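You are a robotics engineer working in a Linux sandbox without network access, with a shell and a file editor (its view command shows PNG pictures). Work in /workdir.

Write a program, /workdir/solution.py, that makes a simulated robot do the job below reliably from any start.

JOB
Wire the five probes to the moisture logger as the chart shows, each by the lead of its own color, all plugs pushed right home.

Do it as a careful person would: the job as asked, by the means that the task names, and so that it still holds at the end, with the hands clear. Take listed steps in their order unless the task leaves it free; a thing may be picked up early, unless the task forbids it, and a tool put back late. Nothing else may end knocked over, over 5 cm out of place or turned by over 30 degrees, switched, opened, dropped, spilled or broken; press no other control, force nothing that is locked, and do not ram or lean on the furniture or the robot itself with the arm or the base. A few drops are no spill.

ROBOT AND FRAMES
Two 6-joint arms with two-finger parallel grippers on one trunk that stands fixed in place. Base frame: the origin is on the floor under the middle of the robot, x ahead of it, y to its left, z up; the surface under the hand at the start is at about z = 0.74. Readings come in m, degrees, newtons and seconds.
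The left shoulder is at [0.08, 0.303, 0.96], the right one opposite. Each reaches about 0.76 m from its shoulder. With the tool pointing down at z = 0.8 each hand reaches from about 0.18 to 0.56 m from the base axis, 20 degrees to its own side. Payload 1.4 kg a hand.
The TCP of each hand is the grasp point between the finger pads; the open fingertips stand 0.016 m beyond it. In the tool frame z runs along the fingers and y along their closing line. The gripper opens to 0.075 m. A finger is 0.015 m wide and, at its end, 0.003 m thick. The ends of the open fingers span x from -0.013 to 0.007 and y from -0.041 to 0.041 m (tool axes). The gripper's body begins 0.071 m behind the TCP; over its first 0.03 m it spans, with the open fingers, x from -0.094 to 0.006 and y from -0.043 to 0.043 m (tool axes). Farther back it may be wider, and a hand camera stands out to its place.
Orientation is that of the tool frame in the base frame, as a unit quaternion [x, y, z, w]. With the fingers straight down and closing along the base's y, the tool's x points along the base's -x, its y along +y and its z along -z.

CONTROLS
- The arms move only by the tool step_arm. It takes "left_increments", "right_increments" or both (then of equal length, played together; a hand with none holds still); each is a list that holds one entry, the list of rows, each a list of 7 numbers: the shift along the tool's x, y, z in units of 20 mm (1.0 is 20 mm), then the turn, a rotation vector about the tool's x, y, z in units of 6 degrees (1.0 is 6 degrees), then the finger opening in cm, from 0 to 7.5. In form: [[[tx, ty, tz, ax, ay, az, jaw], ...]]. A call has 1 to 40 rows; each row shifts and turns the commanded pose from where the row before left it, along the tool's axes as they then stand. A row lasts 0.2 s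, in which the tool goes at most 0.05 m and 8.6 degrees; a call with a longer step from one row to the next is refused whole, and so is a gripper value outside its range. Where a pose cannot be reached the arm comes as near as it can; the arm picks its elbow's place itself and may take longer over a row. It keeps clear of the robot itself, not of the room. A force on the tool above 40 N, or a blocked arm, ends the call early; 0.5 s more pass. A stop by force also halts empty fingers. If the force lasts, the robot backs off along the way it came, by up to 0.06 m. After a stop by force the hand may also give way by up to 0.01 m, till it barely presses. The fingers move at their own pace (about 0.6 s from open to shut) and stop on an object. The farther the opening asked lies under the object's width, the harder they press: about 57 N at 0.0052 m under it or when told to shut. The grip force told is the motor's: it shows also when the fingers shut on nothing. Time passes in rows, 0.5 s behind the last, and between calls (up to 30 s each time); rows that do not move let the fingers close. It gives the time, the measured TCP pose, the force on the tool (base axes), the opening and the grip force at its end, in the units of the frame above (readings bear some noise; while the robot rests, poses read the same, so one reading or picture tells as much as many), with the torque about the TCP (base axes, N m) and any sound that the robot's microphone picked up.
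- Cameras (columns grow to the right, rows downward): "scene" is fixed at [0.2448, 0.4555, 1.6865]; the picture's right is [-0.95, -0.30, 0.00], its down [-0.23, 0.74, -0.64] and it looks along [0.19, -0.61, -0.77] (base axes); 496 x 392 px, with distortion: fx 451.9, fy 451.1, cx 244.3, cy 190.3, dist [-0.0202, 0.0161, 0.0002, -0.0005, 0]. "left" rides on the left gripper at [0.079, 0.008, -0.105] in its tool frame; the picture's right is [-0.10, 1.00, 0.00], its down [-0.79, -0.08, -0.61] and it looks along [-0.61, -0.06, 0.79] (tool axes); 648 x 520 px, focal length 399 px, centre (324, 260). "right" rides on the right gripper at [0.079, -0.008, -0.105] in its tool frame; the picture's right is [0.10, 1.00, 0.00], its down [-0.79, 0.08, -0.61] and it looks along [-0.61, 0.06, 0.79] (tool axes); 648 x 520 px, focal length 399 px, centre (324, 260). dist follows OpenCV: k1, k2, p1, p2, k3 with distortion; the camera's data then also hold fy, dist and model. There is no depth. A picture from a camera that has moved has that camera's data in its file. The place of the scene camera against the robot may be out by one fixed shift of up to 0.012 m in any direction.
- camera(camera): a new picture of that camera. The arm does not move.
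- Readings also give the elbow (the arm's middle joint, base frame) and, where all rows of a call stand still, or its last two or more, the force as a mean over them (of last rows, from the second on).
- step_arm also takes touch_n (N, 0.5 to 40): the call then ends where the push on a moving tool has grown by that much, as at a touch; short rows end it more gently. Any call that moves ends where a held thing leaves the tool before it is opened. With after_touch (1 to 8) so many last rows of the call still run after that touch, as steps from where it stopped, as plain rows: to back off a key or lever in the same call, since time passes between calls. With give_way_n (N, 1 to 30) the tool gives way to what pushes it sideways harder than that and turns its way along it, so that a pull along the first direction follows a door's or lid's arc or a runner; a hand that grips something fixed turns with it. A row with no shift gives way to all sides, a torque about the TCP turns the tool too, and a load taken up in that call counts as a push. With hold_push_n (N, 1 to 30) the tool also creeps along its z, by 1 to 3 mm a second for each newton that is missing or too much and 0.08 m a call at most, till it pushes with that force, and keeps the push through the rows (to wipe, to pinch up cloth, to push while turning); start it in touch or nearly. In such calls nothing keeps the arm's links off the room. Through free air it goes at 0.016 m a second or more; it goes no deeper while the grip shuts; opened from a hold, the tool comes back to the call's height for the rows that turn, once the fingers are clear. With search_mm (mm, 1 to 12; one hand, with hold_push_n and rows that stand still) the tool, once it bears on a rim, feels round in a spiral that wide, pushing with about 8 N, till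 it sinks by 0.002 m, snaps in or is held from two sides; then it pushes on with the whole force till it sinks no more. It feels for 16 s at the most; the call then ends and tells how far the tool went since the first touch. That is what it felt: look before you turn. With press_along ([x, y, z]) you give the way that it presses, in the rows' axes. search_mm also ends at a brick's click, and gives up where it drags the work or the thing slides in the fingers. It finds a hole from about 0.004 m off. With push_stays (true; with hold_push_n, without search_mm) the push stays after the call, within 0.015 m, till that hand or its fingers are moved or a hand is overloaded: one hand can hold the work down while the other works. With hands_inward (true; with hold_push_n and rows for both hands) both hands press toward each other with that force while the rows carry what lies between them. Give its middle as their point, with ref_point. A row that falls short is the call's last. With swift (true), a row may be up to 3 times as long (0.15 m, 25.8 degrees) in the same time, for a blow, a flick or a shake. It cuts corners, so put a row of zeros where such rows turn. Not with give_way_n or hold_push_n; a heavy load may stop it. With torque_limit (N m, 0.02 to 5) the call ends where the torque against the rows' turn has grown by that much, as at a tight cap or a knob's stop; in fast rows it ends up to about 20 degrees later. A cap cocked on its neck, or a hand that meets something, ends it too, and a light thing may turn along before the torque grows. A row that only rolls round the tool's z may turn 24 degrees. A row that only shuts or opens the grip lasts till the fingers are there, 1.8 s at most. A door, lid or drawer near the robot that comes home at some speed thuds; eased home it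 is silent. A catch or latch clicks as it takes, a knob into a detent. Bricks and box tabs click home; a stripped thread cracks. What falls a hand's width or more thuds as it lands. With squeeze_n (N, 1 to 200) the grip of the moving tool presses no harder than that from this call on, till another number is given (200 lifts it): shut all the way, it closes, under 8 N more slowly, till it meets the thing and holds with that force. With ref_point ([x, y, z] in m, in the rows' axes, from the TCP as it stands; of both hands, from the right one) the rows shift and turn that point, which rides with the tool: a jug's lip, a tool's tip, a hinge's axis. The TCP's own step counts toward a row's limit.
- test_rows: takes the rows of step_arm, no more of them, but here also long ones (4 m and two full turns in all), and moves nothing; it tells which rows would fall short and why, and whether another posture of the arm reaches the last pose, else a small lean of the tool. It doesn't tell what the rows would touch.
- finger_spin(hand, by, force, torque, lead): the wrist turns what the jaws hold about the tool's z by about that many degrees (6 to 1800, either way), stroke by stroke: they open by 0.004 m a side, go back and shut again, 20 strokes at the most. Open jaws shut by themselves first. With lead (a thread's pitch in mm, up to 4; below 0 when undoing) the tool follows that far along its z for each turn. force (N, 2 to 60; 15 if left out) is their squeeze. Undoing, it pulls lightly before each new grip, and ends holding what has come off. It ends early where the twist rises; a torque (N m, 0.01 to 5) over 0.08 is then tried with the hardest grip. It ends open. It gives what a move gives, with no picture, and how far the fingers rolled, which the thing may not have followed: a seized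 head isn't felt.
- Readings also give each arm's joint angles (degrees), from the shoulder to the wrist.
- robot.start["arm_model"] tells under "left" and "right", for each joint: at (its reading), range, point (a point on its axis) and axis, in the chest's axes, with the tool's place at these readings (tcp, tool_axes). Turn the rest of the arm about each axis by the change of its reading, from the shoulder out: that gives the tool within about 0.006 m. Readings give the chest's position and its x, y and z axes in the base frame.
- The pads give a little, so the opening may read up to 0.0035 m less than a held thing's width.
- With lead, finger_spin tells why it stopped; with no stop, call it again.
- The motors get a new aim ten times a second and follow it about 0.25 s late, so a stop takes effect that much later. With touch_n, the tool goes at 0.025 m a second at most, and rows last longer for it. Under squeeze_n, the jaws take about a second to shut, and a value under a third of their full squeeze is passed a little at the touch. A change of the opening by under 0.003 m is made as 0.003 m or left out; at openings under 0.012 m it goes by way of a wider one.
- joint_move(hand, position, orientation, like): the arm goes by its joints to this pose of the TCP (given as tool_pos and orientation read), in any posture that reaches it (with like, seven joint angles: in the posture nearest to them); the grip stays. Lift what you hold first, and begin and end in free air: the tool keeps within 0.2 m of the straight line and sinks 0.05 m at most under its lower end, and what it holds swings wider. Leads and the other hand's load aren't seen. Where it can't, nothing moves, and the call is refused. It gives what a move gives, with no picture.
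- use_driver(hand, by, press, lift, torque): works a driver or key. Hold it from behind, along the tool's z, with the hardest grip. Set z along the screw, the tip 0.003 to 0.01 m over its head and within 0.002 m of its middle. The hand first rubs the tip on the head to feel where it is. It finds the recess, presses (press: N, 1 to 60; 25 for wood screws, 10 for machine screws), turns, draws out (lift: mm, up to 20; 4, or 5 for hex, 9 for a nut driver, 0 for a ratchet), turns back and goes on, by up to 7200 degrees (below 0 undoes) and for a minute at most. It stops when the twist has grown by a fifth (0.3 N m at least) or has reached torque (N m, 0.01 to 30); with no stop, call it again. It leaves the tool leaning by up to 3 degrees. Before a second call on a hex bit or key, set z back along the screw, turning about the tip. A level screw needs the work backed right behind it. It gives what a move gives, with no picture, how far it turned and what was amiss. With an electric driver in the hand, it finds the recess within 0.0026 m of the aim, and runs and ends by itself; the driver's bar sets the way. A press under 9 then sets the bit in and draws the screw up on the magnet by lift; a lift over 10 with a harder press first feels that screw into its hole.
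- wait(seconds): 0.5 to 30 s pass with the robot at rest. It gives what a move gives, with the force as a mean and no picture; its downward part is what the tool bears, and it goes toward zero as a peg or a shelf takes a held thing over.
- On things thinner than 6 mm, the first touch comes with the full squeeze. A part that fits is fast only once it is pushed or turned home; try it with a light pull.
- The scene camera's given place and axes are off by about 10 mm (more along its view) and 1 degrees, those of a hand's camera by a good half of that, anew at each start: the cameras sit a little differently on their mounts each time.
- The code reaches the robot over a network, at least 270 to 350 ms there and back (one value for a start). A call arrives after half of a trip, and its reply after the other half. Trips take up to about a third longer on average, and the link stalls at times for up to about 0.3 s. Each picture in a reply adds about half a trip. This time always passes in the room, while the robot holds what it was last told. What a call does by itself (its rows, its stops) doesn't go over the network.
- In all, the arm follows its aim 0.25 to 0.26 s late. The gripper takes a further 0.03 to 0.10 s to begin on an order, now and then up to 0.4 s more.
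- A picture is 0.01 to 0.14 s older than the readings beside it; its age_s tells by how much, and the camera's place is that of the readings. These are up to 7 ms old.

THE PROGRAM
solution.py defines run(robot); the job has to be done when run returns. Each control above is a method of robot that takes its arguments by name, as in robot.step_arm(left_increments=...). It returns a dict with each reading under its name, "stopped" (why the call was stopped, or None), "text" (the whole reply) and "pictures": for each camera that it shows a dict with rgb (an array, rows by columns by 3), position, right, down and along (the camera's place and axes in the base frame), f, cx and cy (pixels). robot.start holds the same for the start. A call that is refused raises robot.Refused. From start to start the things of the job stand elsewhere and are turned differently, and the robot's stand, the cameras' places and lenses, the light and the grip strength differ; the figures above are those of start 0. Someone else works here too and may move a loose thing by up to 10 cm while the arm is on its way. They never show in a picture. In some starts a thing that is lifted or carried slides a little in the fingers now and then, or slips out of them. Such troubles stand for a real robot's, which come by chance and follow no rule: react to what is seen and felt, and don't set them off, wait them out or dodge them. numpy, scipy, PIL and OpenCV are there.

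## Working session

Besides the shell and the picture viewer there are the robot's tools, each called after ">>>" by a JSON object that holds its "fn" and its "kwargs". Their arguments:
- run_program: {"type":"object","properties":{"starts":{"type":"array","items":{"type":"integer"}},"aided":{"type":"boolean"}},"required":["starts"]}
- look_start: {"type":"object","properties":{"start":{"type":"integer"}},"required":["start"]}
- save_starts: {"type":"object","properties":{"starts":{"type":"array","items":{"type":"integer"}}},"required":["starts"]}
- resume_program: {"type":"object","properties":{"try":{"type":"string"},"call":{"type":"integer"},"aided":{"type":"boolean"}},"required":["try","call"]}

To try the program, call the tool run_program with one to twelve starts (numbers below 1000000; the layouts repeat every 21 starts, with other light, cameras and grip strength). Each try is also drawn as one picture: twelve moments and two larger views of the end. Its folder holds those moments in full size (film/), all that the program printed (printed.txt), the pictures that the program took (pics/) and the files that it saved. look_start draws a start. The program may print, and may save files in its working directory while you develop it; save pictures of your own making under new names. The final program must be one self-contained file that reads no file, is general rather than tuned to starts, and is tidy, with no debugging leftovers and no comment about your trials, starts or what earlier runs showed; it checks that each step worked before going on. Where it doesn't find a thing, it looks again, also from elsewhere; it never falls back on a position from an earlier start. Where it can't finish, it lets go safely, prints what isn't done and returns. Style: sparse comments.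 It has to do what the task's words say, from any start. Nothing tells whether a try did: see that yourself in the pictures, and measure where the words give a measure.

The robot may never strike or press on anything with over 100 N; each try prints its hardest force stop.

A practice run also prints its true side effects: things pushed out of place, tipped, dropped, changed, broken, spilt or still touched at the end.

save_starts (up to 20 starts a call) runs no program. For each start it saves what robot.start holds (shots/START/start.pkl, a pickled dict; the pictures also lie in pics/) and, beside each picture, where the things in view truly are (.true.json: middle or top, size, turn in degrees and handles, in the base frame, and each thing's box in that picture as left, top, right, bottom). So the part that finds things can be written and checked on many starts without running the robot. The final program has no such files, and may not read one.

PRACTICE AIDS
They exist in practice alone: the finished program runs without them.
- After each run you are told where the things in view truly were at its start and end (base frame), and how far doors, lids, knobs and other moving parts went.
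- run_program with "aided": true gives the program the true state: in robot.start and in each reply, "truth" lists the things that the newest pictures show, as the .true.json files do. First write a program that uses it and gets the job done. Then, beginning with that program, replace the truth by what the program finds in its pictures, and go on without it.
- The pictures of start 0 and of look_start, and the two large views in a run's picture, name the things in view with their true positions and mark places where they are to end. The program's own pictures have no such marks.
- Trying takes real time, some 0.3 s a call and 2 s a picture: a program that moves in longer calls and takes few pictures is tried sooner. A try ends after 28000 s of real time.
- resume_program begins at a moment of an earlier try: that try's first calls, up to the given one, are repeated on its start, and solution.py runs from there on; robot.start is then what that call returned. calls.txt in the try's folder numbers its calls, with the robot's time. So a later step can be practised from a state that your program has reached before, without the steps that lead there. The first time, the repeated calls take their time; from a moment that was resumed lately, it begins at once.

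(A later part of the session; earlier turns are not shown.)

```bash
cd /workdir && wc src/*.py && cat build.sh && cat src/core.py src/dbg.py src/view.py src/arm.py
```

```text
   186   1112   9210 src/arm.py
   254   1683  14478 src/bench.py
   166    850   6667 src/core.py
    67    249   3777 src/dbg.py
    36    173   1539 src/e20.py
    41    186   1968 src/e21.py
    15     46    452 src/e25.py
    26    212   1531 src/e27.py
    13     71    506 src/e28.py
   686   4211  35876 src/job.py
    89    374   4273 src/motion0.py
   374   3023  21009 src/plan.py
   332   2459  18841 src/see.py
   129    781   6343 src/view.py
  2414  15430 126470 total
#!/bin/bash
cd /workdir; cat src/core.py src/dbg.py src/view.py src/arm.py src/see.py src/bench.py src/plan.py src/job.py $@ > solution.py; python3 -c "import ast;ast.parse(open('solution.py').read())"
import collections
import functools
import itertools

import cv2
import numpy as np
from scipy.optimize import least_squares
from scipy.sparse.csgraph import dijkstra, minimum_spanning_tree
from scipy.spatial import KDTree
from scipy.spatial.transform import Rotation as Rot

UP = np.array([0.0, 0.0, 1.0])
JOINTS = [0, 1, 3, 4, 5, 6]
LAG_RISING = np.radians([0.24, 1.07, 0.72, 0.64, 0.66, 0.53])
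LAG_FALLING = np.radians([-0.28, -1.06, -1.1, -0.68, -0.66, -0.58])
BACKLASH = np.radians([0.2, 0, 0, 0, 0, 0])
STIFFNESS = np.array([80.0, 80, 80, 10, 10, 10])
# A finger in sections along the tool's z: z, x of its sloping flank, thickness.
FINGER = [(0.016, -0.004, 0.003), (0.0, -0.016, 0.006), (-0.03, -0.042, 0.016), (-0.054, -0.094, 0.028)]
FINGERTIPS = np.array([[0.0024, -0.0411, 0.016], [0.0024, 0.0411, 0.016]])

TABLE, PORT_Z, PROBE_TOP, SOCKET_Z = 0.74, 0.7853, 0.79, 0.81
PORT_PITCH, PORT_RADIUS, PORT_SETBACK, SOCKET_RADIUS = 0.0454, 0.0095, 0.004, 0.014
PLUG_RADIUS, PLUG_HALF, PIN_RADIUS, PIN_LENGTH = 0.0065, 0.0142, 0.002, 0.014
MAP_CORNER, MAP_SIZE, MAP_CELL = np.array([0.1, -1.1]), (230, 550), 0.004
CORD_RADIUS, CORD_LENGTH, LEAD_LENGTH, LANE_STEP = 0.002, 0.426, 0.53, 0.025
PINCH, LEVER, STEEPEST = np.array([-0.001, 0.0, 0.0095]), 0.033, 66
HOVER, TRAVEL_Z, HOIST_Z = 0.06, 0.89, 1.39
COLOURS = ("blue", "green", "yellow", "white", "red")
ENDS = ("port", "probe")

Lay = collections.namedtuple("Lay", "cost poses roll line", defaults=[None] * 3)
Grasp = collections.namedtuple("Grasp", "cost arm centre axis part tilt opening angles which", defaults=[None] * 8)
# The parts by which a lead is taken; the neck is the raised cord just behind a plug.
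Part = collections.namedtuple("Part", "radius height setback squeeze openings")
PLUG = Part(PLUG_RADIUS, PLUG_RADIUS, 0, 200, (0.0098, 0.0142))
NECK = Part(0.003, 0.006, 0.026, 12, (0.0008, 0.0142))
CORD = Part(CORD_RADIUS, CORD_RADIUS, 0, 8, (0.0008, 0.0052))


def unit(v):
    v = np.asarray(v, float)
    return v / max(np.linalg.norm(v), 1e-12)


def norm(v):
    return float(np.linalg.norm(v))


def turn(v):
    return cv2.Rodrigues(np.asarray(v, float))[0]


def turn_of(R):
    return Rot.from_matrix(R).as_rotvec()


def heading(deg):
    return np.array([np.cos(np.radians(deg)), np.sin(np.radians(deg)), 0.0])


def frame(z, x):
    """Axes with the given z and with x as near to the given one as can be."""
    z = unit(z)
    x = unit(x - np.dot(x, z) * z)
    return np.column_stack([x, np.cross(z, x), z])


def wrap(angle):
    return (angle + np.pi) % (2 * np.pi) - np.pi


def flat(v):
    return np.asarray(v, float) * [1, 1, 0]


def at_height(p, z):
    return flat(p) + UP * z


def lengths(v):
    return np.linalg.norm(v, axis=-1)


def other(end):
    return ENDS[end == ENDS[0]]


def shortfall(value, wanted):
    return np.maximum(wanted - value, 0)


def distances(points, others):
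    return KDTree(np.vstack([*others, [9, 9, 9]])).query(points)[0]


def circle(radius, count=36):
    angle = np.linspace(0, 2 * np.pi, count, endpoint=False)
    return radius * np.column_stack([np.cos(angle), np.sin(angle), 0 * angle])


def turns(axis, angles):
    return Rot.from_rotvec(np.multiply.outer(np.atleast_1d(angles), axis)).as_matrix()


class Kinematics:
    """A base yaw, three parallel pitch joints, a wrist yaw and a roll."""

    def __init__(self, start, side):
        model = start["arm_model"][side]
        chest = np.array(start["chest position"])
        self.at = np.radians(model["at"])[JOINTS]
        self.range = np.radians(model["range"])[JOINTS]
        self.point = np.array(model["point"])[JOINTS] + chest
        self.axis = np.array([unit(model["axis"][k]) for k in JOINTS])
        self.tcp = np.array(model["tcp"]) + chest
        self.axes = Rot.from_matrix(np.array(model["tool_axes"]).T).as_matrix()
        wrist = self.point[5] + self.axis[5] * np.dot(self.point[4] - self.point[5], self.axis[5])
        self.wrist = self.axes.T @ (wrist - self.tcp)
        outward = np.cross(self.axis[1], UP)
        self.bearing = np.arctan2(outward[1], outward[0])
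        chain = np.vstack([self.point[1:4], wrist]) - self.point[0]
        chain = chain @ outward - 1j * chain[:, 2]
        self.shoulder, self.links = chain[0], np.diff(chain)
        self.range[2] = self.at[2] - np.angle(self.links[1] / self.links[0]) + 0.35, self.range[2, 1] - 0.17
        self.range[4] += 0.2, -0.2
        self.pitch = np.arctan2(-self.axes[2, 2], self.axes[:, 2] @ outward)
        self.yaw = np.arcsin(self.axes[:, 2] @ self.axis[1])
        self.yaw_sign = np.sign(np.cross(self.axis[4], self.axes[:, 2]) @ self.axis[1])

    def forward(self, q):
        """The tool's position and axes, and a point on each joint's axis."""
        R, t = np.eye(3), np.zeros(3)
        points = np.empty((6, 3))
        for i, d in enumerate(q - self.at):
            points[i] = R @ self.point[i] + t
            R = R @ turn(self.axis[i] * d)
            t = points[i] - R @ self.point[i]
        return R @ self.tcp + t, R @ self.axes, points

    def inverse(self, p, R):
        """Joint angles for one pose or many; the elbow is straight where the arm is too short."""
        single = np.ndim(R) == 2 and np.ndim(p) == 1
        R = np.reshape(R, (-1, 3, 3))
        w = p + R @ self.wrist - self.point[0]
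        R = np.broadcast_to(R, (len(w), 3, 3))
        z = R[:, :, 2]
        bearing = np.arctan2(w[:, 1], w[:, 0])
        c, s = np.cos(bearing), np.sin(bearing)
        pitch = wrap(np.arctan2(-z[:, 2], z[:, 0] * c + z[:, 1] * s) - self.pitch)
        upper, fore, last = self.links
        span = np.hypot(w[:, 0], w[:, 1]) - 1j * w[:, 2] - self.shoulder - last * np.exp(1j * pitch)
        cosine = (abs(span) ** 2 - abs(upper) ** 2 - abs(fore) ** 2) / (2 * abs(upper * fore))
        elbow = np.arccos(np.clip(cosine, -1, 1)) - np.angle(fore / upper)
        lift = np.angle(span / (upper + fore * np.exp(1j * elbow)))
        yaw = (np.arcsin(np.clip(z[:, 1] * c - z[:, 0] * s, -1, 1)) - self.yaw) * self.yaw_sign
        swivel = wrap(bearing - self.bearing)
        rest = (turns(UP, swivel) @ turns(self.axis[1], pitch) @ turns(self.axis[4], yaw)).transpose(0, 2, 1)
        roll = Rot.from_matrix(rest @ R @ self.axes.T).as_rotvec() @ self.axis[5]
        q = np.column_stack([swivel * self.axis[0, 2], lift, elbow, pitch - lift - elbow, yaw, roll])
        q = wrap(q + self.at)
        return q[0] if single else q

    def margin(self, q):
        """Degrees to the nearest joint stop; a straight elbow and a sideways wrist count as stops."""
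        return np.degrees(np.minimum(q - self.range[:, 0], self.range[:, 1] - q)).min(axis=-1)


import os, pickle, time
np.set_printoptions(precision=1,suppress=True,linewidth=250)
_LOG=open('log.txt','w') if not globals().get('OFFLINE') else None
_N=[0,0]
PARAM=eval(open('/workdir/param').read().strip() or '{}') if not globals().get('OFFLINE') else {}
RESUME=PARAM.get('resume')
VIEWS=[]
TRUTH={}
def log(*a):
    print(*a,file=_LOG,flush=True)
class Spy:
    def __init__(s,robot): s.r=robot; s.start=robot.start; s.Refused=robot.Refused
    def __getattr__(s,name):
        def f(**k):
            _N[0]+=1
            if _N[0]>PARAM.get('limit',1500): raise SystemError('limit')
            r=getattr(s.r,name)(**k)
            if name=='step_arm': _N[1]=_N[0]
            if name=='camera' and k['camera']!='scene':
                s.last=r; TRUTH['now']=r.get('truth',[]); TRUTH['pic']=r['pictures'][k['camera']]
            return r
        return f
def trace(x,reply=None):
    if reply is None:
        x.n=_N[0]; x.truth=TRUTH.get('now'); x.picture=TRUTH.get('pic')
        VIEWS.append(dict(n=x.n,side=x.arm.side,opening=x.opening,errors=x.arm.errors.copy(),truth=x.truth,q=x.q,held=x.held,picture={k:v for k,v in x.picture.items() if k!='rgb'}))
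        log(f'#{_N[0]} pic',x.arm.side,'p',x.p*1000)
    else:
        extra=[l for l in reply['text'].split('\n') if not any(w in l[:24] for w in ('t:','_tool_pos','_orientation','_ft_','_opening','_finger','_joint','_elbow','chest','_mean','joints allow','stops so')) or l.startswith('stopped')]
        log(f'#{_N[0]}',x.side,'t',reply['t'],'p',1000*x.pose()[0],'lag',np.degrees(x.kin.inverse(*x.aim)-x.q),'F',np.array(reply[x.side+'_ft_force']),'open',round(x.opening*1000,1),reply[x.side+'_finger_force'],'elbow',reply[x.side+'_joint angles'][3],round(np.degrees(x.q[2]),1),extra or '')
def dump(job):
    pickle.dump(dict(views=VIEWS,start={k:v for k,v in job.robot.start.items()},errors={a.side:a.errors for a in job.arms},mounts={a.side:a.mount for a in job.arms},bench={k:v for k,v in job.bench.__dict__.items()}),open('state.pkl','wb'))
def true_plugs(view,colour):
    out=[]
    for t in view.truth or []:
        if t['name']==colour+' probe plug': out.append(t)
    return out
def true_held(view,colour):
    T=true_plugs(view,colour)
    if not T: return ''
    t=min(T,key=lambda t:norm(np.array(t['centre'])-view.p))
    return f"true {t['centre']} tilt {t['tilt']} yaw {t['yaw']}"
def checkpoint(job):
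    log('CHECKPOINT',_N[1])
    pickle.dump(dict(start=dict(job.robot.start),n=_N[1],busy=job.busy and job.busy.side,bench=job.bench.__dict__,arms=[{k:v for k,v in a.__dict__.items() if k not in ('robot','kin')} for a in job.arms]),open(f'ck{_N[1]}.pkl','wb'))
def restore(robot):
    S=pickle.load(open(RESUME,'rb')); spy=Spy(robot); spy.start=S['start']; job=Job(spy); _N[0]=_N[1]=S['n']
    job.bench.__dict__.update(S['bench'])
    for a,d in zip(job.arms,S['arms']):
        a.__dict__.update(d)
        if a.side==S['busy']: job.busy=a
    return job
def true_alpha(view,colour):
    T=true_plugs(view,colour)
    if not T: return ''
    t=min(T,key=lambda t:norm(np.array(t['centre'])-view.p))
    A=np.arange(-30,130,0.5); ax=np.column_stack([np.sin(np.radians(A)),0*A,np.cos(np.radians(A))])
    tilt=np.degrees(np.arccos(-(ax@view.R.T)[:,2])); tilt=np.minimum(tilt,180-tilt); e=abs(tilt-t['tilt'])
    k=[i for i in range(1,len(A)-1) if e[i]<=e[i-1] and e[i]<e[i+1] and e[i]<3]
    return 'TRUE '+'/'.join('%.0f'%A[i] for i in k)
def true_all(view,colour,job):
    T=view.truth or []
    lg=[t for t in T if 'logger' in t['name']]
    if lg and view.arm is job.nearest(job.bench.ports()[2]): TRUTH['off']=flat(job.bench.boxes()[0][0]-lg[0]['centre'])
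    return 'TRUE '+' '.join(str((np.array(t['centre'])+TRUTH.get('off',0))*1000)+str(t['tilt']) for t in true_plugs(view,colour))


class View:
    """A picture of a hand camera, placed by that arm's calibration."""

    def __init__(self, picture, arm):
        self.arm, self.q, self.opening, self.held = arm, arm.q + arm.slack, arm.opening, arm.held
        self.rgb = np.ascontiguousarray(picture["rgb"][..., :3])
        self.focal, self.centre = float(picture["f"]), np.array([picture["cx"], picture["cy"]], float)
        self.size = np.array(self.rgb.shape[1::-1])
        self.tone = np.log(cv2.GaussianBlur(self.rgb.astype(np.float32), (0, 0), 0.7) + 8)
        self.warm, self.cool = self.tone[..., 0] - self.tone[..., 1], self.tone[..., 2] - self.tone[..., 1]
        self.bright = self.tone.max(axis=2)
        self.table = (self.warm < -0.17) & (self.cool > -0.3) & (self.cool < 0.12)
        self.level = np.median(self.bright[self.table]) if self.table.any() else 4.5
        self.place()

    def place(self):
        self.p, self.R = self.arm.pose(self.q)
        self.origin, self.axes = self.arm.eye(self.p, self.R)
        hidden = np.zeros(self.rgb.shape[:2], np.uint8)
        parts = [[(x, y, z) for x in (0.007, -0.094) for y in (-0.09, 0.09) for z in (-0.054, -0.1)]]
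        for sign in (-1, 1):
            cuts = [[(x, sign * (self.opening / 2 + y), z) for x in (0.007, flank) for y in (0, thick + 0.002)]
                    for z, flank, thick in FINGER]
            parts += [a + b for a, b in zip(cuts, cuts[1:])]
        if self.held is not None:
            tip, axis = self.held[:2]
            ring = circle(1.0, 12) @ frame(axis, np.array([0.0, 1, 0])).T
            for radius, ends in ((PIN_RADIUS, (0, PIN_LENGTH)), (PLUG_RADIUS, (PIN_LENGTH, 0.06))):
                parts.append(np.vstack([tip - end * axis + radius * ring for end in ends]))
        for part in parts:
            cv2.fillConvexPoly(hidden, cv2.convexHull(np.int32(self.project(self.p + np.array(part) @ self.R.T))), 1)
        self.free = cv2.dilate(hidden, np.ones((5, 5), np.uint8)) == 0

    def project(self, points):
        c = (points - self.origin) @ self.axes
        return c[..., :2] / np.maximum(c[..., 2:], 1e-3) * self.focal + self.centre

    def rays(self, uv):
        return (np.asarray(uv, float) - self.centre) / self.focal @ self.axes[:, :2].T + self.axes[:, 2]

    def on_plane(self, uv, z):
        d = self.rays(uv)
        return self.origin + d * (z - self.origin[2]) / np.minimum(d[..., 2:], -1e-3)

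    def inside(self, uv, margin=0):
        return np.all((uv >= margin) & (uv < self.size - 1 - margin), axis=-1)

    def shows(self, points):
        uv = self.project(points)
        return self.inside(uv, 2) & (sample(self.free, uv) > 0.5)

    def shade(self, colour):
        """An image that is above zero where the picture has that colour."""
        warm, cool = self.warm, self.cool
        if colour == "white":
            terms = [0.2 - abs(warm), 0.2 - abs(cool + 0.04), self.bright - self.level - 0.2]
        else:
            terms = {"blue": [cool - 0.25], "green": [-cool - 0.3, -warm - 0.25], "red": [warm - 0.45, cool + 0.45],
                     "yellow": [-cool - 0.42, warm + 0.2, 0.27 - warm],
                     "wood": [warm - 0.15, -cool - 0.15]}[colour]
        return np.min(terms, axis=0)

    def tint(self, colour):
        """An image that goes evenly from 0 on the table to about 1 on a lead of that colour."""
        if colour == "white":
            return 0.8 * (self.bright - self.level) + 1.2 * (self.warm + 0.37)
        if colour == "red":
            return (self.warm + 0.37) / 1.4
        return (self.cool + 0.06) / {"blue": 0.65, "green": -0.55, "yellow": -0.8}[colour]

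    def from_above(self, z, cell=0.001):
        """Points of a level grid under the camera, and where each lies in the picture."""
        half = 1.25 * max(self.origin[2] - z, 0.02)
        steps = np.arange(-half, half, cell)
        points = np.dstack(np.meshgrid(steps, steps, [0.0], indexing="ij")) + at_height(self.origin, z)
        return points, self.project(points)


def camera_axes(picture):
    return Rot.from_matrix(np.column_stack([picture[k] for k in ("right", "down", "along")])).as_matrix()


def sample(image, uv):
    places = np.clip(uv, -9, 9999).astype(np.float32).reshape(-1, 2)
    grid = np.resize(places, (max(-(-len(places) // 1000), 1), 1000, 2))
    out = cv2.remap(np.float32(image), grid, None, cv2.INTER_LINEAR, borderMode=cv2.BORDER_REPLICATE)
    return out.reshape((-1,) + image.shape[2:])[:len(places)].reshape(np.shape(uv)[:-1] + image.shape[2:])


def peaks(score, least, size):
    score = np.float32(score)
    return np.nonzero((score > least) & (score == cv2.dilate(score, np.ones((size, size), np.uint8))))


def hoop(*radii):
    n = max(radii)
    kernel = np.zeros((2 * n + 1, 2 * n + 1), np.uint8)
    for radius in radii:
        kernel[tuple(np.rint(circle(radius, 24)[:, :2].T + n).astype(int))] = 1
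    return kernel


def fit_outline(view, image, outline, x, spread, reaches=(6, 3, 2), least=0.1):
    """Move a model until its outline lies on edges of the image.

    outline(x) gives points of the outline and points just outside them, where the image is lower;
    spread is how far each of the model's numbers may be off. Returns x and which points lie on an edge.
    """
    x = first = np.array(x, float)
    for reach in reaches:
        uv, outer = (view.project(points) for points in outline(x))
        normal = (outer - uv) / np.maximum(lengths(outer - uv), 1e-9)[:, None]
        steps = np.arange(-reach - 1, reach + 1.01, 0.5)
        profile = sample(image, uv[:, None] + steps[:, None] * normal[:, None])
        drop = profile[:, :-4] - profile[:, 4:]
        weight = np.maximum(drop - 0.7 * drop.max(axis=1, keepdims=True), 0) ** 2 + 1e-12
        weight *= np.abs(np.arange(drop.shape[1]) - drop.argmax(axis=1)[:, None]) <= 3
        shift = weight @ steps[2:-2] / weight.sum(axis=1)
        seen = (drop.max(axis=1) > least) & view.inside(uv, 3)
        edge = np.sum(uv * normal, axis=1) + shift

        def misses(y):
            return np.sum(view.project(outline(y)[0]) * normal, axis=1) - edge

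        x = least_squares(lambda y: np.r_[misses(y)[seen], (y - first) / spread], x, x_scale=spread,
                          loss="cauchy", f_scale=max(0.6, reach / 4), max_nfev=12).x
    return x, seen & (np.abs(misses(x)) < 1.0)


class Arm:
    """One arm. Its poses are true ones: the readings as corrected by the calibration."""

    def __init__(self, robot, side):
        self.robot, self.side = robot, side
        self.sign = 1 if side == "left" else -1
        self.kin = Kinematics(robot.start, side)
        self.base = flat(self.kin.point[0])
        self.errors, self.slack, self.snapped = np.zeros(15), np.zeros(6), False
        self.read(robot.start)
        self.aim = self.told
        self.jaw, self.mount, self.held, self.tether = 7.5, None, None, None

    def read(self, reply):
        side = self.side
        self.told = np.array(reply[side + "_tool_pos"]), Rot.from_quat(reply[side + "_orientation"]).as_matrix()
        self.q = self.kin.inverse(*self.told)
        self.flipped = np.radians(reply[side + "_joint angles"][3]) < self.kin.range[2, 0] - 0.35
        self.opening = reply[side + "_opening"]
        self.snapped = self.snapped or "snap" in reply["text"]

    def pose(self, q=None):
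        p, R, _ = self.kin.forward((self.q + self.slack if q is None else q) + self.errors[:6])
        return p + self.errors[12:], R

    def eye(self, p, R):
        return p + R @ (self.mount[0] + self.errors[6:9]), R @ turn(self.errors[9:12]) @ self.mount[1]

    def joints(self, p, R):
        return self.kin.inverse(p - self.errors[12:], R) - self.errors[:6]

    def margin(self, p, R):
        return self.kin.margin(self.joints(p, R))

    def upright(self, p, toward, lean=0.0):
        """Fingers down, the camera to one side, then leant so that the fingers point away from the base."""
        return turn(np.cross(unit(flat(p) - self.base), UP) * np.radians(lean)) @ frame(-UP, toward)

    def look(self):
        picture = self.robot.camera(camera=self.side)["pictures"][self.side]
        if self.mount is None:
            p, R = self.told
            self.mount = R.T @ (picture["position"] - p), R.T @ camera_axes(picture)
        view = View(picture, self)
        trace(view)
        return view

    def play(self, track, rest=2, **options):
        """Command a row of joint angles, as finely as the rows ask. False if the arm was stopped."""
        poses, last = [], self.kin.inverse(*self.aim)
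        for q in track:
            probe = [self.kin.forward(last + (q - last) * u)[:2] for u in np.linspace(0, 1, 9)]
            need = max(max(norm(b[0] - a[0]) / 0.036, np.degrees(norm(turn_of(a[1].T @ b[1]))) / 7)
                       for a, b in zip(probe, probe[1:]))
            count = max(int(np.ceil(8 * need)), 1)
            poses += [self.kin.forward(last + (q - last) * k / count)[:2] for k in range(1, count + 1)]
            last = q
        poses += (poses[-1:] or [self.aim]) * rest
        for k in range(0, len(poses), 40):
            rows = []
            for p, R in poses[k:k + 40]:
                shift, spin = self.aim[1].T @ (p - self.aim[0]), np.degrees(turn_of(self.aim[1].T @ R))
                rows.append([float(v) for v in (*shift / 0.02, *spin / 6, self.jaw)])
                self.aim = p, R
            reply = self.robot.step_arm(**{self.side + "_increments": [rows]}, **options)
            self.read(reply)
            trace(self, reply)
            lag = self.kin.inverse(*self.aim) - self.q
            self.slack = np.where(abs(lag) > np.radians(0.15), -BACKLASH * np.sign(lag), self.slack)
            if reply["stopped"] or "out of reach" in reply["text"] or self.flipped:
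                self.settle()
                return False
        return True

    def settle(self):
        """Make the commanded pose known again, with the elbow up, after a call that ended early."""
        q = np.clip(self.q, *self.kin.range.T)
        p, R = self.aim = self.kin.forward(q)[:2]
        try:
            self.read(self.robot.joint_move(hand=self.side, position=p.tolist(), like=np.insert(np.degrees(q), 2, 0).tolist(),
                                            orientation=Rot.from_matrix(R).as_quat().tolist()))
        except self.robot.Refused as refusal:
            log('! refused', refusal)
            self.aim = self.told

    def leading(self, track):
        """The aims that bring the joints, which lag by their friction, along a track."""
        aims, q, aim = [], self.q + self.slack, self.kin.inverse(*self.aim)
        for target in track:
            moves = np.abs(target - q) > np.radians(0.08)
            aim = np.where(moves, target + np.where(target > q, LAG_RISING + BACKLASH, LAG_FALLING - BACKLASH), aim)
            q = np.where(moves, target, q)
            aims.append(aim)
        return aims

    def line(self, start, end, step):
        (p0, R0), (p1, R1) = start, end
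        spin = turn_of(R0.T @ R1)
        count = int(np.ceil(max(norm(p1 - p0) / step, np.degrees(norm(spin)) / 6, 1)))
        return [(p0 + (p1 - p0) * k / count, R0 @ turn(spin * k / count)) for k in range(1, count + 1)]

    def follow(self, poses, rest=2):
        track = [self.joints(*pose) for pose in poses]
        return self.play(self.leading([q for q in track if self.kin.margin(q) > -3]), rest)

    def move(self, p, R=None, step=0.025, rest=2):
        now = self.pose()
        return self.follow(self.line(now, (p, now[1] if R is None else R), step), rest)

    def travel(self, p, R):
        """Go up, across above all that stands on the table, and down; higher where a held lead would hang slack."""
        def raised(p, R):
            rise = max(TRAVEL_Z - hand_at(p, R, self.opening)[:, 2].min(), 0)
            lifts = [rise]
            if self.tether is not None:
                taut = self.tether[2] + np.sqrt(max(0.3 ** 2 - norm(flat(p - self.tether)) ** 2, 0))
                lifts = np.linspace(max(min(taut, 1.06) - p[2], rise), rise, 4)
            inward = unit(self.base - flat(p))
            places = np.array([p + lift * UP + k * rise * inward for k in np.arange(0, 1.01, 0.1) for lift in lifts])
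            return places[np.minimum(self.margin(places, R), 2).argmax()], R

        now = self.pose()
        first, last = raised(*now), raised(p, R)
        track = np.linspace(self.joints(*first), self.joints(*last), 40)
        if self.kin.margin(track[-1]) < -3:
            return False
        count = np.degrees(np.abs(track[-1] - track[0]) * [1.5, 1.5, 1.5, 1, 1, 1]).max() / 6
        across = [raised(*self.pose(q)) for q in np.linspace(track[0], track[-1], int(count) + 2)[1:]]
        return self.follow(self.line(now, first, 0.03) + across + self.line(last, (p, R), 0.025))

    def inch(self, step, rows=1):
        """Turn joints by small angles against their friction; the others get an aim that leaves them where they are."""
        lag = np.where(step > 0, LAG_RISING, LAG_FALLING)
        lead = (self.kin.inverse(*self.aim) - self.q) / lag
        lead = lag * np.where(lead > 0.4, np.minimum(lead, 2), 0.9)
        aim = np.where(abs(step) > 0.001, step + lead + BACKLASH * np.sign(step) + self.slack, (LAG_RISING + LAG_FALLING) / 2)
        return self.play([self.q + aim - step * rest for rest in np.linspace(0, 1, rows)[::-1]])

    def tip(self, pose=None):
        """The tip of the held plug, or else of the fingers."""
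        p, R = pose or self.pose()
        return p + R @ (FINGERTIPS.mean(axis=0) if self.held is None else self.held[0])

    def jacobian(self):
        p, R, points = self.kin.forward(self.q)
        axes = np.array([turn_of(self.kin.forward(self.q + 1e-3 * step)[1] @ R.T) for step in np.eye(6)]) / 1e-3
        return np.cross(axes, self.tip((p, R)) - points).T

    def rise(self, height):
        """Move the tip up or down by the shoulder alone, along an arc that friction cannot bend."""
        z = self.tip()[2]
        self.inch(np.eye(6)[1] * height / self.jacobian()[2, 1])
        return self.tip()[2] - z

    def touch_down(self, z, known):
        """Lower the held tip onto a surface at about that height, or at just that height if it is known."""
        self.rise(z - 0.003 - self.tip()[2])
        for _ in range(6):
            if (known and self.tip()[2] < z + 0.0006) or self.rise(-0.004) > -0.002:
                break

    def steer(self, target):
        """Move the held tip by the wrist alone onto the shoulder's arc through the target."""
        for _ in range(4):
            step, jacobian = np.zeros(6), self.jacobian()
            step[3:5] = np.linalg.solve(jacobian[:, [1, 3, 4]], target - self.tip())[1:]
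            log('  steer', np.degrees(step[3:5] * 10))
            if norm(jacobian @ step) < 0.0004:
                break
            self.inch(np.clip(step, -0.04, 0.04), 4)

    def press(self, force, rows=1, q=None):
        """Aim the joints so far beyond where they stand that the held tip bears with this force."""
        spring = force @ self.jacobian() / STIFFNESS
        q = self.q if q is None else q
        aim = q + spring + np.clip(2 * spring + 10 * (q - self.q), LAG_FALLING, LAG_RISING)
        return self.play(np.linspace(self.kin.inverse(*self.aim), aim, rows + 1)[1:], 1)

    def grip(self, jaw, rest=1, **options):
        self.jaw = jaw
        return self.play([], rest, **options)

    def holds(self, part=NECK):
        return part.openings[0] < self.opening < part.openings[1]
```

```bash
cd /workdir && cat src/see.py
```

```text
def find_fingertips(views):
    """The pixels of the open fingertips: what is never table in any of the pictures is finger."""
    warm = np.min([cv2.GaussianBlur(view.warm, (0, 0), 0.8) for view in views], axis=0)
    tips = []
    for left, root in ((150, 130), (370, 470)):
        part = warm[150:300, left:left + 130]
        mask = np.uint8(part > (np.median(part[:15]) + np.median(warm[310:340, root:root + 30])) / 2)
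        count, labels, stats, _ = cv2.connectedComponentsWithStats(
            cv2.morphologyEx(mask, cv2.MORPH_OPEN, np.ones((3, 3))))
        if count < 2:
            return None
        v, u = np.nonzero(labels == 1 + stats[1:, 4].argmax())
        tips.append([left + u[v < v.min() + 5].mean(), 150 + v.min()])
    tips = np.array(tips)
    return tips if tips[:, 1].min() > 152 and 180 < norm(tips[0] - tips[1]) < 285 else None


def find_rings(view):
    """The pixels of the middles of the free ports: grey discs on black."""
    points, uv = view.from_above(PORT_Z)
    grey = view.tone.mean(axis=2)
    plan = sample(grey, uv)
    score = cv2.erode(plan * view.shows(points), hoop(6)) - cv2.dilate(plan, hoop(13))
    found = []
    for centre in points[peaks(cv2.GaussianBlur(score, (0, 0), 1), 0.2, 15)]:
        def outline(x):
            stretch = np.array([[1 + x[2], x[4], 0], [x[4], 1 + x[3], 0], [0, 0, 1]])
            return [centre + flat(x[:3]) + circle(PORT_RADIUS * k) @ stretch for k in (1, 1.01)]

        x, good = fit_outline(view, grey, outline, np.zeros(5), np.array([0.005, 0.005, 0.2, 0.2, 0.1]), (4, 2))
        if good.mean() > 0.75:
            found.append(view.project(centre + flat(x[:3])))
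    return np.reshape(found, (-1, 2))


def find_sockets(view):
    """The colour and the pixel of each free socket: an evenly coloured disc with a dark hole."""
    points, uv = view.from_above(SOCKET_Z)
    plan = sample(view.bright, uv)
    low, high = cv2.erode(plan, hoop(6, 10)), cv2.dilate(plan, hoop(6, 10))
    depth = np.maximum(low - cv2.GaussianBlur(plan, (0, 0), 0.8), 0) * (high - low < 0.3) * view.shows(points)
    found = []
    for i, j in zip(*peaks(depth, 0.12, 15)):
        rim = view.project(points[i, j] + circle(0.008, 12))
        colours = [c for c in COLOURS if np.mean(sample(view.shade(c), rim) > 0) > 0.8]
        near = np.s_[max(i - 3, 0):i + 4, max(j - 3, 0):j + 4]
        if colours:
            found.append((colours[0], np.average(uv[near].reshape(-1, 2), axis=0, weights=depth[near].ravel())))
    return found


def row_of_ports(points):
    """Which of the points are five in a row at the ports' pitch, from the robot's left to its right."""
    for first, last in itertools.permutations(points, 2):
        if first[1] > last[1] and abs(norm(last - first) / (4 * PORT_PITCH) - 1) < 0.15:
            gaps = lengths(np.linspace(first, last, 5)[:, None] - points)
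            if gaps.min(axis=1).max() < 0.006:
                return gaps.argmin(axis=1)
    return None


def marks_on(view, centre, axis, along, across=(0,)):
    """Pixels of a grid, given in mm along and across rods, as these face the camera."""
    side = np.cross(axis, centre - view.origin)
    side /= lengths(side)[..., None]
    grid = np.array(list(itertools.product(along, across))) / 1000
    return view.project(centre[..., None, :] + grid[:, :1] * axis[..., None, :] + grid[:, 1:] * side[..., None, :])


def plug_likeness(view, colour, centre, axis):
    """How well the body of a plug at each of these poses fills a patch of its colour: up to 2."""
    tint = view.tint(colour)
    core = marks_on(view, centre, axis, (-10, -5, 0, 5, 10))
    full = np.maximum(sample(tint, core).mean(axis=-1, keepdims=True), 0.6)

    def share(along, across):
        return np.clip(3 * sample(tint, marks_on(view, centre, axis, along, across)) / full - 1, 0, 1).mean(axis=-1)

    body = share((-12, -6, 0, 6, 12), (-4.5, 0, 4.5)) * np.minimum(
        1.6 * np.mean(sample(view.shade(colour), core) > 0, axis=-1), 1)
    return body + 0.5 * (1 - share((-10, 0, 10), (-9, 9))) + 0.5 * (1 - share((-19, 19), (-5, 5)))


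def cylinder_outline(view, centre, axis, radius, half, ends=(-1, 1)):
    sight = centre - view.origin
    across = unit(np.cross(axis, sight))
    bulge = np.cross(axis, across) * np.sign(sight @ axis)
    edge = [(centre + s * half * axis + k * radius * across, k * across)
            for s in np.linspace(-0.85, 0.85, 8) for k in (-1, 1)]
    edge += [(centre + k * half * axis + radius * (np.cos(a) * across + k * np.sin(a) * bulge), k * axis)
             for a in np.radians(np.linspace(40, 140, 8)) for k in ends]
    points, outward = np.array(edge).transpose(1, 0, 2)
    return points, points + 1e-4 * outward


def find_plugs(view, colour, bench, z=TABLE + PLUG_RADIUS):
    """The middle, the heading of the pin and the score of each plug that lies level at that height."""
    tint = view.tint(colour)
    width = cv2.distanceTransform(np.uint8((view.shade(colour) > -0.05) & (tint > 0.45)), cv2.DIST_L2, 5)
    v, u = peaks(width * view.free, 2, 3)
    points = view.on_plane(np.column_stack([u, v]), z)
    depth = (points - view.origin) @ view.axes[:, 2]
    radius = width[v, u] * depth / view.focal
    inland = colour != "white" or bench.mapped(bench.ground, points) > 0.006
    points = points[(radius > 0.0036) & (radius < 0.016) & (depth < 0.5) & inland & bench.in_sight(view, points)][:1500]
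    axes = circle(1.0, 36)
    centres = points[:, None, None] + np.array([-0.005, 0, 0.005])[:, None, None] * axes
    centres, axes = centres.reshape(-1, 3), np.broadcast_to(axes, centres.shape).reshape(-1, 3)
    score = plug_likeness(view, colour, centres, axes)
    centres, axes, score = centres[score > 1.5], axes[score > 1.5], score[score > 1.5]
    relief, body, pin = (sample(view.bright, marks_on(view, centres, axes, along))
                         for along in ((-22, -20, -18), (-5, 0, 5), (20, 22, 24)))
    score += 0.5 * np.clip((np.minimum(body.mean(axis=1), pin.mean(axis=1)) - relief.min(axis=1)) / 0.8, 0, 1)
    if colour == "white":
        score -= np.maximum(0.4 - sample(view.table, marks_on(view, centres, axes, (-15, 0, 15), (-13, 13))).mean(axis=1), 0)
    found = []
    while len(score) and score.max() > 2.2 and len(found) < 4:
        centre, axis = centres[score.argmax()], axes[score.argmax()]

        def plug(x):
            return centre + flat(x[:3]) + x[3] * (view.origin - centre) / (view.origin - centre)[2], turn(UP * x[2]) @ axis

        x, good = fit_outline(view, np.clip(tint, 0.1, 0.9),
                              lambda x: cylinder_outline(view, *plug(x), PLUG_RADIUS, PLUG_HALF),
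                              np.zeros(4), np.array([0.003, 0.003, 0.15, 0.006]), (5, 3, 2))
        if good.mean() > 0.36 and view.shows(centre + np.outer([-0.022, 0, 0.022], axis)).all():
            found.append((centre + flat(x[:3]), plug(x)[1], score.max(), good.mean()))
        offset = centres - centre
        score[(abs(offset @ axis) < 0.028) & (abs(offset @ np.cross(UP, axis)) < 0.01)] = 0
    return found


def merge_plugs(views, colour, bench):
    """The plugs that these pictures agree on, the surest first."""
    seen = [(centre, axis, (score - 2.1) * (0.3 + edges) * (unit(view.origin - centre)[2] / norm(view.origin - centre)) ** 2)
            for view in views for centre, axis, score, edges in find_plugs(view, colour, bench)]
    centres, axes, weights = (np.array(part) for part in zip(*seen)) if seen else np.zeros((3, 0))
    plugs = []
    while weights.any() and len(plugs) < 2:
        close = lengths(centres[:, None] - centres) < 0.012
        group = close[(close @ weights).argmax()]
        best = (weights * group).argmax()
        plugs.append((centres[best], axes[best] * np.sign((weights * group) @ axes @ axes[best])))
        weights[group | (lengths(centres - centres[best]) > LEAD_LENGTH)] = 0
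    return plugs


def cord_mask(view, colour):
    """The pixels of thin lines of that colour."""
    shade = view.shade(colour)
    image, least = (view.bright, 0.3) if colour == "white" else (shade, 0.1)
    thin = cv2.morphologyEx(image, cv2.MORPH_TOPHAT, cv2.getStructuringElement(cv2.MORPH_ELLIPSE, (15, 15))) > least
    return cv2.morphologyEx(np.uint8(thin & (shade > 0.02) & view.free), cv2.MORPH_OPEN, np.ones((2, 2)))


def find_cord(views, colour, bench, top=0.93, least=1.0):
    """Points of a cord in space: on each ray through it, the place that the other pictures agree on."""
    masks = [cord_mask(view, colour) for view in views]
    gaps = [cv2.distanceTransform(1 - mask, cv2.DIST_L2, 5) for mask in masks]
    cloud = [np.zeros((0, 3))]
    for view, mask in zip(views, masks):
        uv = np.argwhere(mask)[np.argsort(-cv2.GaussianBlur(np.float32(mask), (0, 0), 2)[mask > 0]), ::-1]
        uv = uv[np.unique(uv // 5, axis=0, return_index=True)[1]]
        points = view.on_plane(uv[:, None], np.arange(TABLE - 0.004, top, 0.003)[:, None])
        others = [(second, gap) for second, gap in zip(views, gaps) if second is not view]
        fits = [second.shows(points) * np.maximum(
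            1 - sample(gap, second.project(points)) * lengths(points - second.origin) / second.focal / 0.004, -1)
            for second, gap in others]
        score = sum((np.maximum(fit, 0) for fit in fits), 0 * points[..., 0])
        likely = score > 0.8 * least
        for (second, _), fit in zip(others, fits):
            score[likely] += np.minimum(fit[likely], 0) * bench.in_sight(second, points[likely])
        score[likely] *= bench.in_sight(view, points[likely])
        score[:, 1:-1] = (score[:, :-2] + 2 * score[:, 1:-1] + score[:, 2:]) / 4
        best = points[np.arange(len(uv)), score.argmax(axis=1)]
        cloud.append(best[(score.max(axis=1) > least) & (lengths(best - view.origin) < 0.6)])
    return np.vstack(cloud)


def trace_cord(cloud, anchor):
    """The points of a cloud that make up one cord, its direction at each, and the way along it to each.

    The way counts from the anchor, or without one from an end.
    """
    nodes, axes, tree = [], [], KDTree(cloud)
    for point in cloud[np.unique(np.rint(cloud / 0.006), axis=0, return_index=True)[1]]:
        near = cloud[tree.query_ball_point(point, 0.014)]
        spread, directions = np.linalg.eigh(np.cov(near.T)) if len(near) > 9 else (np.zeros(3), None)
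        if spread[2] > max(3 * spread[1], 0.005 ** 2):
            axes.append(directions[:, 2])
            nodes.append(near.mean(axis=0) + axes[-1] * (axes[-1] @ (point - near.mean(axis=0))))
    if len(nodes) < 5:
        return np.zeros((0, 3)), np.zeros((0, 3)), np.zeros(0)
    count, nodes = len(nodes), np.array(nodes + [anchor] * (anchor is not None))
    gaps = lengths(nodes[:, None] - nodes)
    links = np.where(gaps < 0.014, gaps, minimum_spanning_tree(gaps * (gaps < (0.05 if anchor is None else 0.1))).toarray())
    ways = dijkstra(links, directed=False)
    ways[ways > CORD_LENGTH + 0.04] = -1
    way = ways[ways.max(axis=1).argmax() if anchor is None else -1, :count]
    return nodes[:count][way >= 0], np.array(axes)[way >= 0], way[way >= 0]


def cord_shift(view, colour, points, across):
    """How far these points of a cord must move across to lie on it in the picture, or None if it is not there."""
    shifts = np.arange(-0.018, 0.0181, 0.0005)
    uv = view.project(points + np.multiply.outer(shifts, across)[:, None])
    score = sample(cv2.GaussianBlur(np.float32(cord_mask(view, colour)), (0, 0), 2), uv).mean(axis=1) - 12 * abs(shifts)
    return shifts[score.argmax()] if score.max() > 0.25 else None


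def crowding(view, centre, axis):
    """How much of the room for a finger beside a plug is taken up by cords."""
    grid = np.array(list(itertools.product(np.linspace(-0.011, 0.007, 7), np.linspace(0.009, 0.017, 5), [0])))
    marks = at_height(centre, TABLE + CORD_RADIUS) + np.array([grid, grid * [1, -1, 1]]) @ frame(UP, axis).T
    beside = abs((marks - centre) @ unit(np.cross(axis, centre - view.origin))) > PLUG_RADIUS + 0.002
    cords = np.max([cord_mask(view, colour) for colour in COLOURS], axis=0)
    return np.mean(sample(cords, view.project(marks)) * beside, axis=1).max()


def read_chart(view):
    """The index of each colour's port. The rows run from port 1 down to port 5, each led by a disc of its colour."""
    coloured, discs = [colour for colour in COLOURS if colour != "white"], []
    for colour in coloured:
        width = cv2.distanceTransform(np.uint8((view.shade(colour) > 0) & view.free), cv2.DIST_L2, 5)
        v, u = peaks(cv2.GaussianBlur(width, (0, 0), 1.5), 5, 15)
        discs.append(sorted(zip(u, v, width[v, u]), key=lambda disc: -disc[2])[:5])
    best = -np.inf, None
    for choice in map(np.array, itertools.product(*discs)):
        rays, radius = view.rays(choice[:, :2]), choice[:, 2].mean()
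        order = np.argsort(-rays[:, 2] / lengths(rays))
        for gap in range(5) if choice[:, 2].min() > 0.75 * radius else ():
            rows = np.delete(np.arange(5), gap)
            step, first = np.polyfit(rows, choice[order, :2], 1)
            if lengths(first + np.outer(rows, step) - choice[order, :2]).max() < 0.3 * radius < norm(step) / 7 < radius / 2:
                white = sample(view.tone.min(axis=2), first + gap * step + circle(0.5 * radius, 12)[:, :2]).min()
                if white > best[0]:
                    best = white, {"white": gap, **{coloured[k]: int(row) for k, row in zip(order, rows)}}
    return best[1]


def held_likeness(view, colour, centre, axis):
    """How well the edges of the body, the strain relief and the pin lie on edges of the picture."""
    across = np.cross(axis, centre - view.origin)
    across /= lengths(across)[:, None]
    near = np.cross(axis, across)
    tail_first = np.sum(axis * (centre - view.origin), axis=1) > 0

    def drop(image, inner, outer, angles):
        marks = [(a, r * np.cos(t), r * np.sin(t)) for a, r in (inner, outer) for t in np.radians(angles)]
        values = sample(image, view.project(centre[:, None] + np.array(marks) / 1000 @ np.stack([axis, near, across], axis=1)))
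        return values[:, :len(angles)] - values[:, len(angles):]

    def fit(edges):
        return sum(weight * np.tanh(drop(*edge) / scale).mean(axis=1) for *edge, scale, weight in edges)

    tint, light = np.clip(view.tint(colour), 0, 1), np.log(np.exp(view.bright) - 5)
    arc, wide = np.arange(-50, 51, 20), np.arange(-90, 91, 30)
    from_behind = [(tint, (13.5, 6.5), (14.9, 6.5), arc, 0.4, 3), (light, (-13.8, 4.5), (-14.8, 3.6), arc, 0.7, 2),
                   (light, (-24.2, 2.3), (-22.8, 2.6), wide, 0.7, 1.5)]
    from_ahead = [(tint, (13.5, 6.5), (14.9, 6.5), 180 + arc, 0.4, 3), (tint, (-13.5, 6.5), (-14.9, 6.5), arc, 0.4, 2),
                  (light, (-24.2, 2.3), (-22.8, 2.6), wide, 0.7, 1.5)]
    sides = [(tint, (a, 6), (a, 7), (-90, 90), 0.4, 0.7) for a in (-8, 0, 6, 12)]
    sides += [(light, (a, r + 0.5), (a, r - 0.5), (-90, 90), 0.7, 0.5) for a, r in ((-19, 3.3), (-22.5, 2.8))]
    pin = np.hstack([drop(view.tone, *edge) for edge in (((28, 0), (29.4, 0), (0,)), ((27.2, 1), (28.3, 1.8), (-90, 90)),
                                                         ((25, 1.5), (25, 2.5), (-90, 90)))])
    return np.where(tail_first, fit(from_behind), fit(from_ahead) - 0.5) + fit(sides) + 1.5 * np.tanh(lengths(pin) / 0.4).mean(axis=1)


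def find_held(view, colour, least=-10, most=120):
    """The tip, the axis (in the tool's axes) and the score of a plug held between these angles to the fingers, or None."""
    def plugs(x):
        axis = np.column_stack([np.sin(x[:, 0]), 0 * x[:, 0], np.cos(x[:, 0])])
        return PINCH + x[:, 1:2] * axis + x[:, 2:] * [0, 1, 0], axis

    def best(*ranges):
        x = np.array(list(itertools.product(*ranges)))
        centre, axis = plugs(x)
        score = held_likeness(view, colour, view.p + centre @ view.R.T, axis @ view.R.T)
        return x[score > score.max() - 0.02].mean(axis=0), score.max()

    angles, shifts = np.radians(np.arange(least, most + 1)), np.arange(-0.009, 0.013, 0.0003)
    x, _ = best(angles[::3], shifts[::2], [-0.0006, 0.0006])
    x, _ = best(x[:1], x[1:2], np.linspace(-0.0015, 0.0015, 21))
    x, score = best(angles, shifts, x[2:])
    (centre,), (axis,) = plugs(x[None])
    log('  held', view.n, colour, 'alpha', np.degrees(x[0]).round(1), x[1:3] * 1000, 'score', np.round(score, 1), true_alpha(view, colour))
    return (centre + (PLUG_HALF + PIN_LENGTH) * axis, axis, score) if score > np.interp(x[0], [1.0, 1.3], [6.7, 4.5]) else None


def angle_of(plug):
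    return np.degrees(np.arctan2(plug[1][0], plug[1][2]))


def level_grid(centre, yaw, half, cell):
    a, b = np.meshgrid(*(np.arange(-round(h / cell), round(h / cell) + 1) * cell for h in half), indexing="ij")
    return centre + a[..., None] * heading(yaw) + b[..., None] * heading(yaw + 90)


def pattern(view, points, window=True):
    """The fine detail that a picture shows on a level grid, and how far each place of it counts."""
    plan = sample(view.tone, view.project(points))
    seen = cv2.GaussianBlur(np.float32(cv2.erode(np.uint8(view.shows(points)), np.ones((7, 7))) * window), (0, 0), 1.5)
    detail = cv2.GaussianBlur(plan, (0, 0), 1) - cv2.GaussianBlur(plan, (0, 0), 2.5)
    return detail * (seen / np.hypot(lengths(detail), 0.08))[..., None], seen


def match(wide, patch):
    """How well a pattern fits in a wider one, and by how many cells it then lies off the middle."""
    def product(a, b):
        return cv2.matchTemplate(np.float32(a), np.float32(b), cv2.TM_CCORR)

    energy = np.sum(patch[0] ** 2, axis=2)
    shared = product(wide[1] ** 2, energy) + 0.1 * energy.sum()
    score = product(wide[0], patch[0]) / np.sqrt(shared * (abs(product(np.sum(wide[0] ** 2, axis=2), patch[1] ** 2)) + 0.1 * shared))
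    i, j = np.add(np.unravel_index(score[1:-1, 1:-1].argmax(), np.subtract(score.shape, 2)), 1)
    fine = [np.clip((c - a) / max(4 * b - 2 * a - 2 * c, 1e-9), -1, 1) for a, b, c in (score[i - 1:i + 2, j], score[i, j - 1:j + 2])]
    return score[i, j], np.array([i, j]) + fine - np.array(score.shape) // 2


def find_hole(view, guess, reach):
    """The middle of the dark spot nearest to the guess, on the guess's level, or None."""
    points = level_grid(guess, 0, (reach + 0.004,) * 2, 0.0003)
    plan = cv2.GaussianBlur(sample(view.bright, view.project(points)), (0, 0), 1)
    seen = cv2.erode(np.uint8(view.shows(points)), hoop(9)) * (lengths(points - guess) < reach)
    depth = (cv2.erode(plan, hoop(9)) - cv2.dilate(plan, hoop(1, 3))) * seen
    if depth.max() < 0.25:
        return None
    near = lengths(points - points[np.unravel_index(depth.argmax(), depth.shape)]) < 0.0028
    dark = np.maximum(np.median(plan[near]) / 2 + plan[near].min() / 2 + 0.1 - plan[near], 0)
    return np.average(points[near], axis=0, weights=dark)
```

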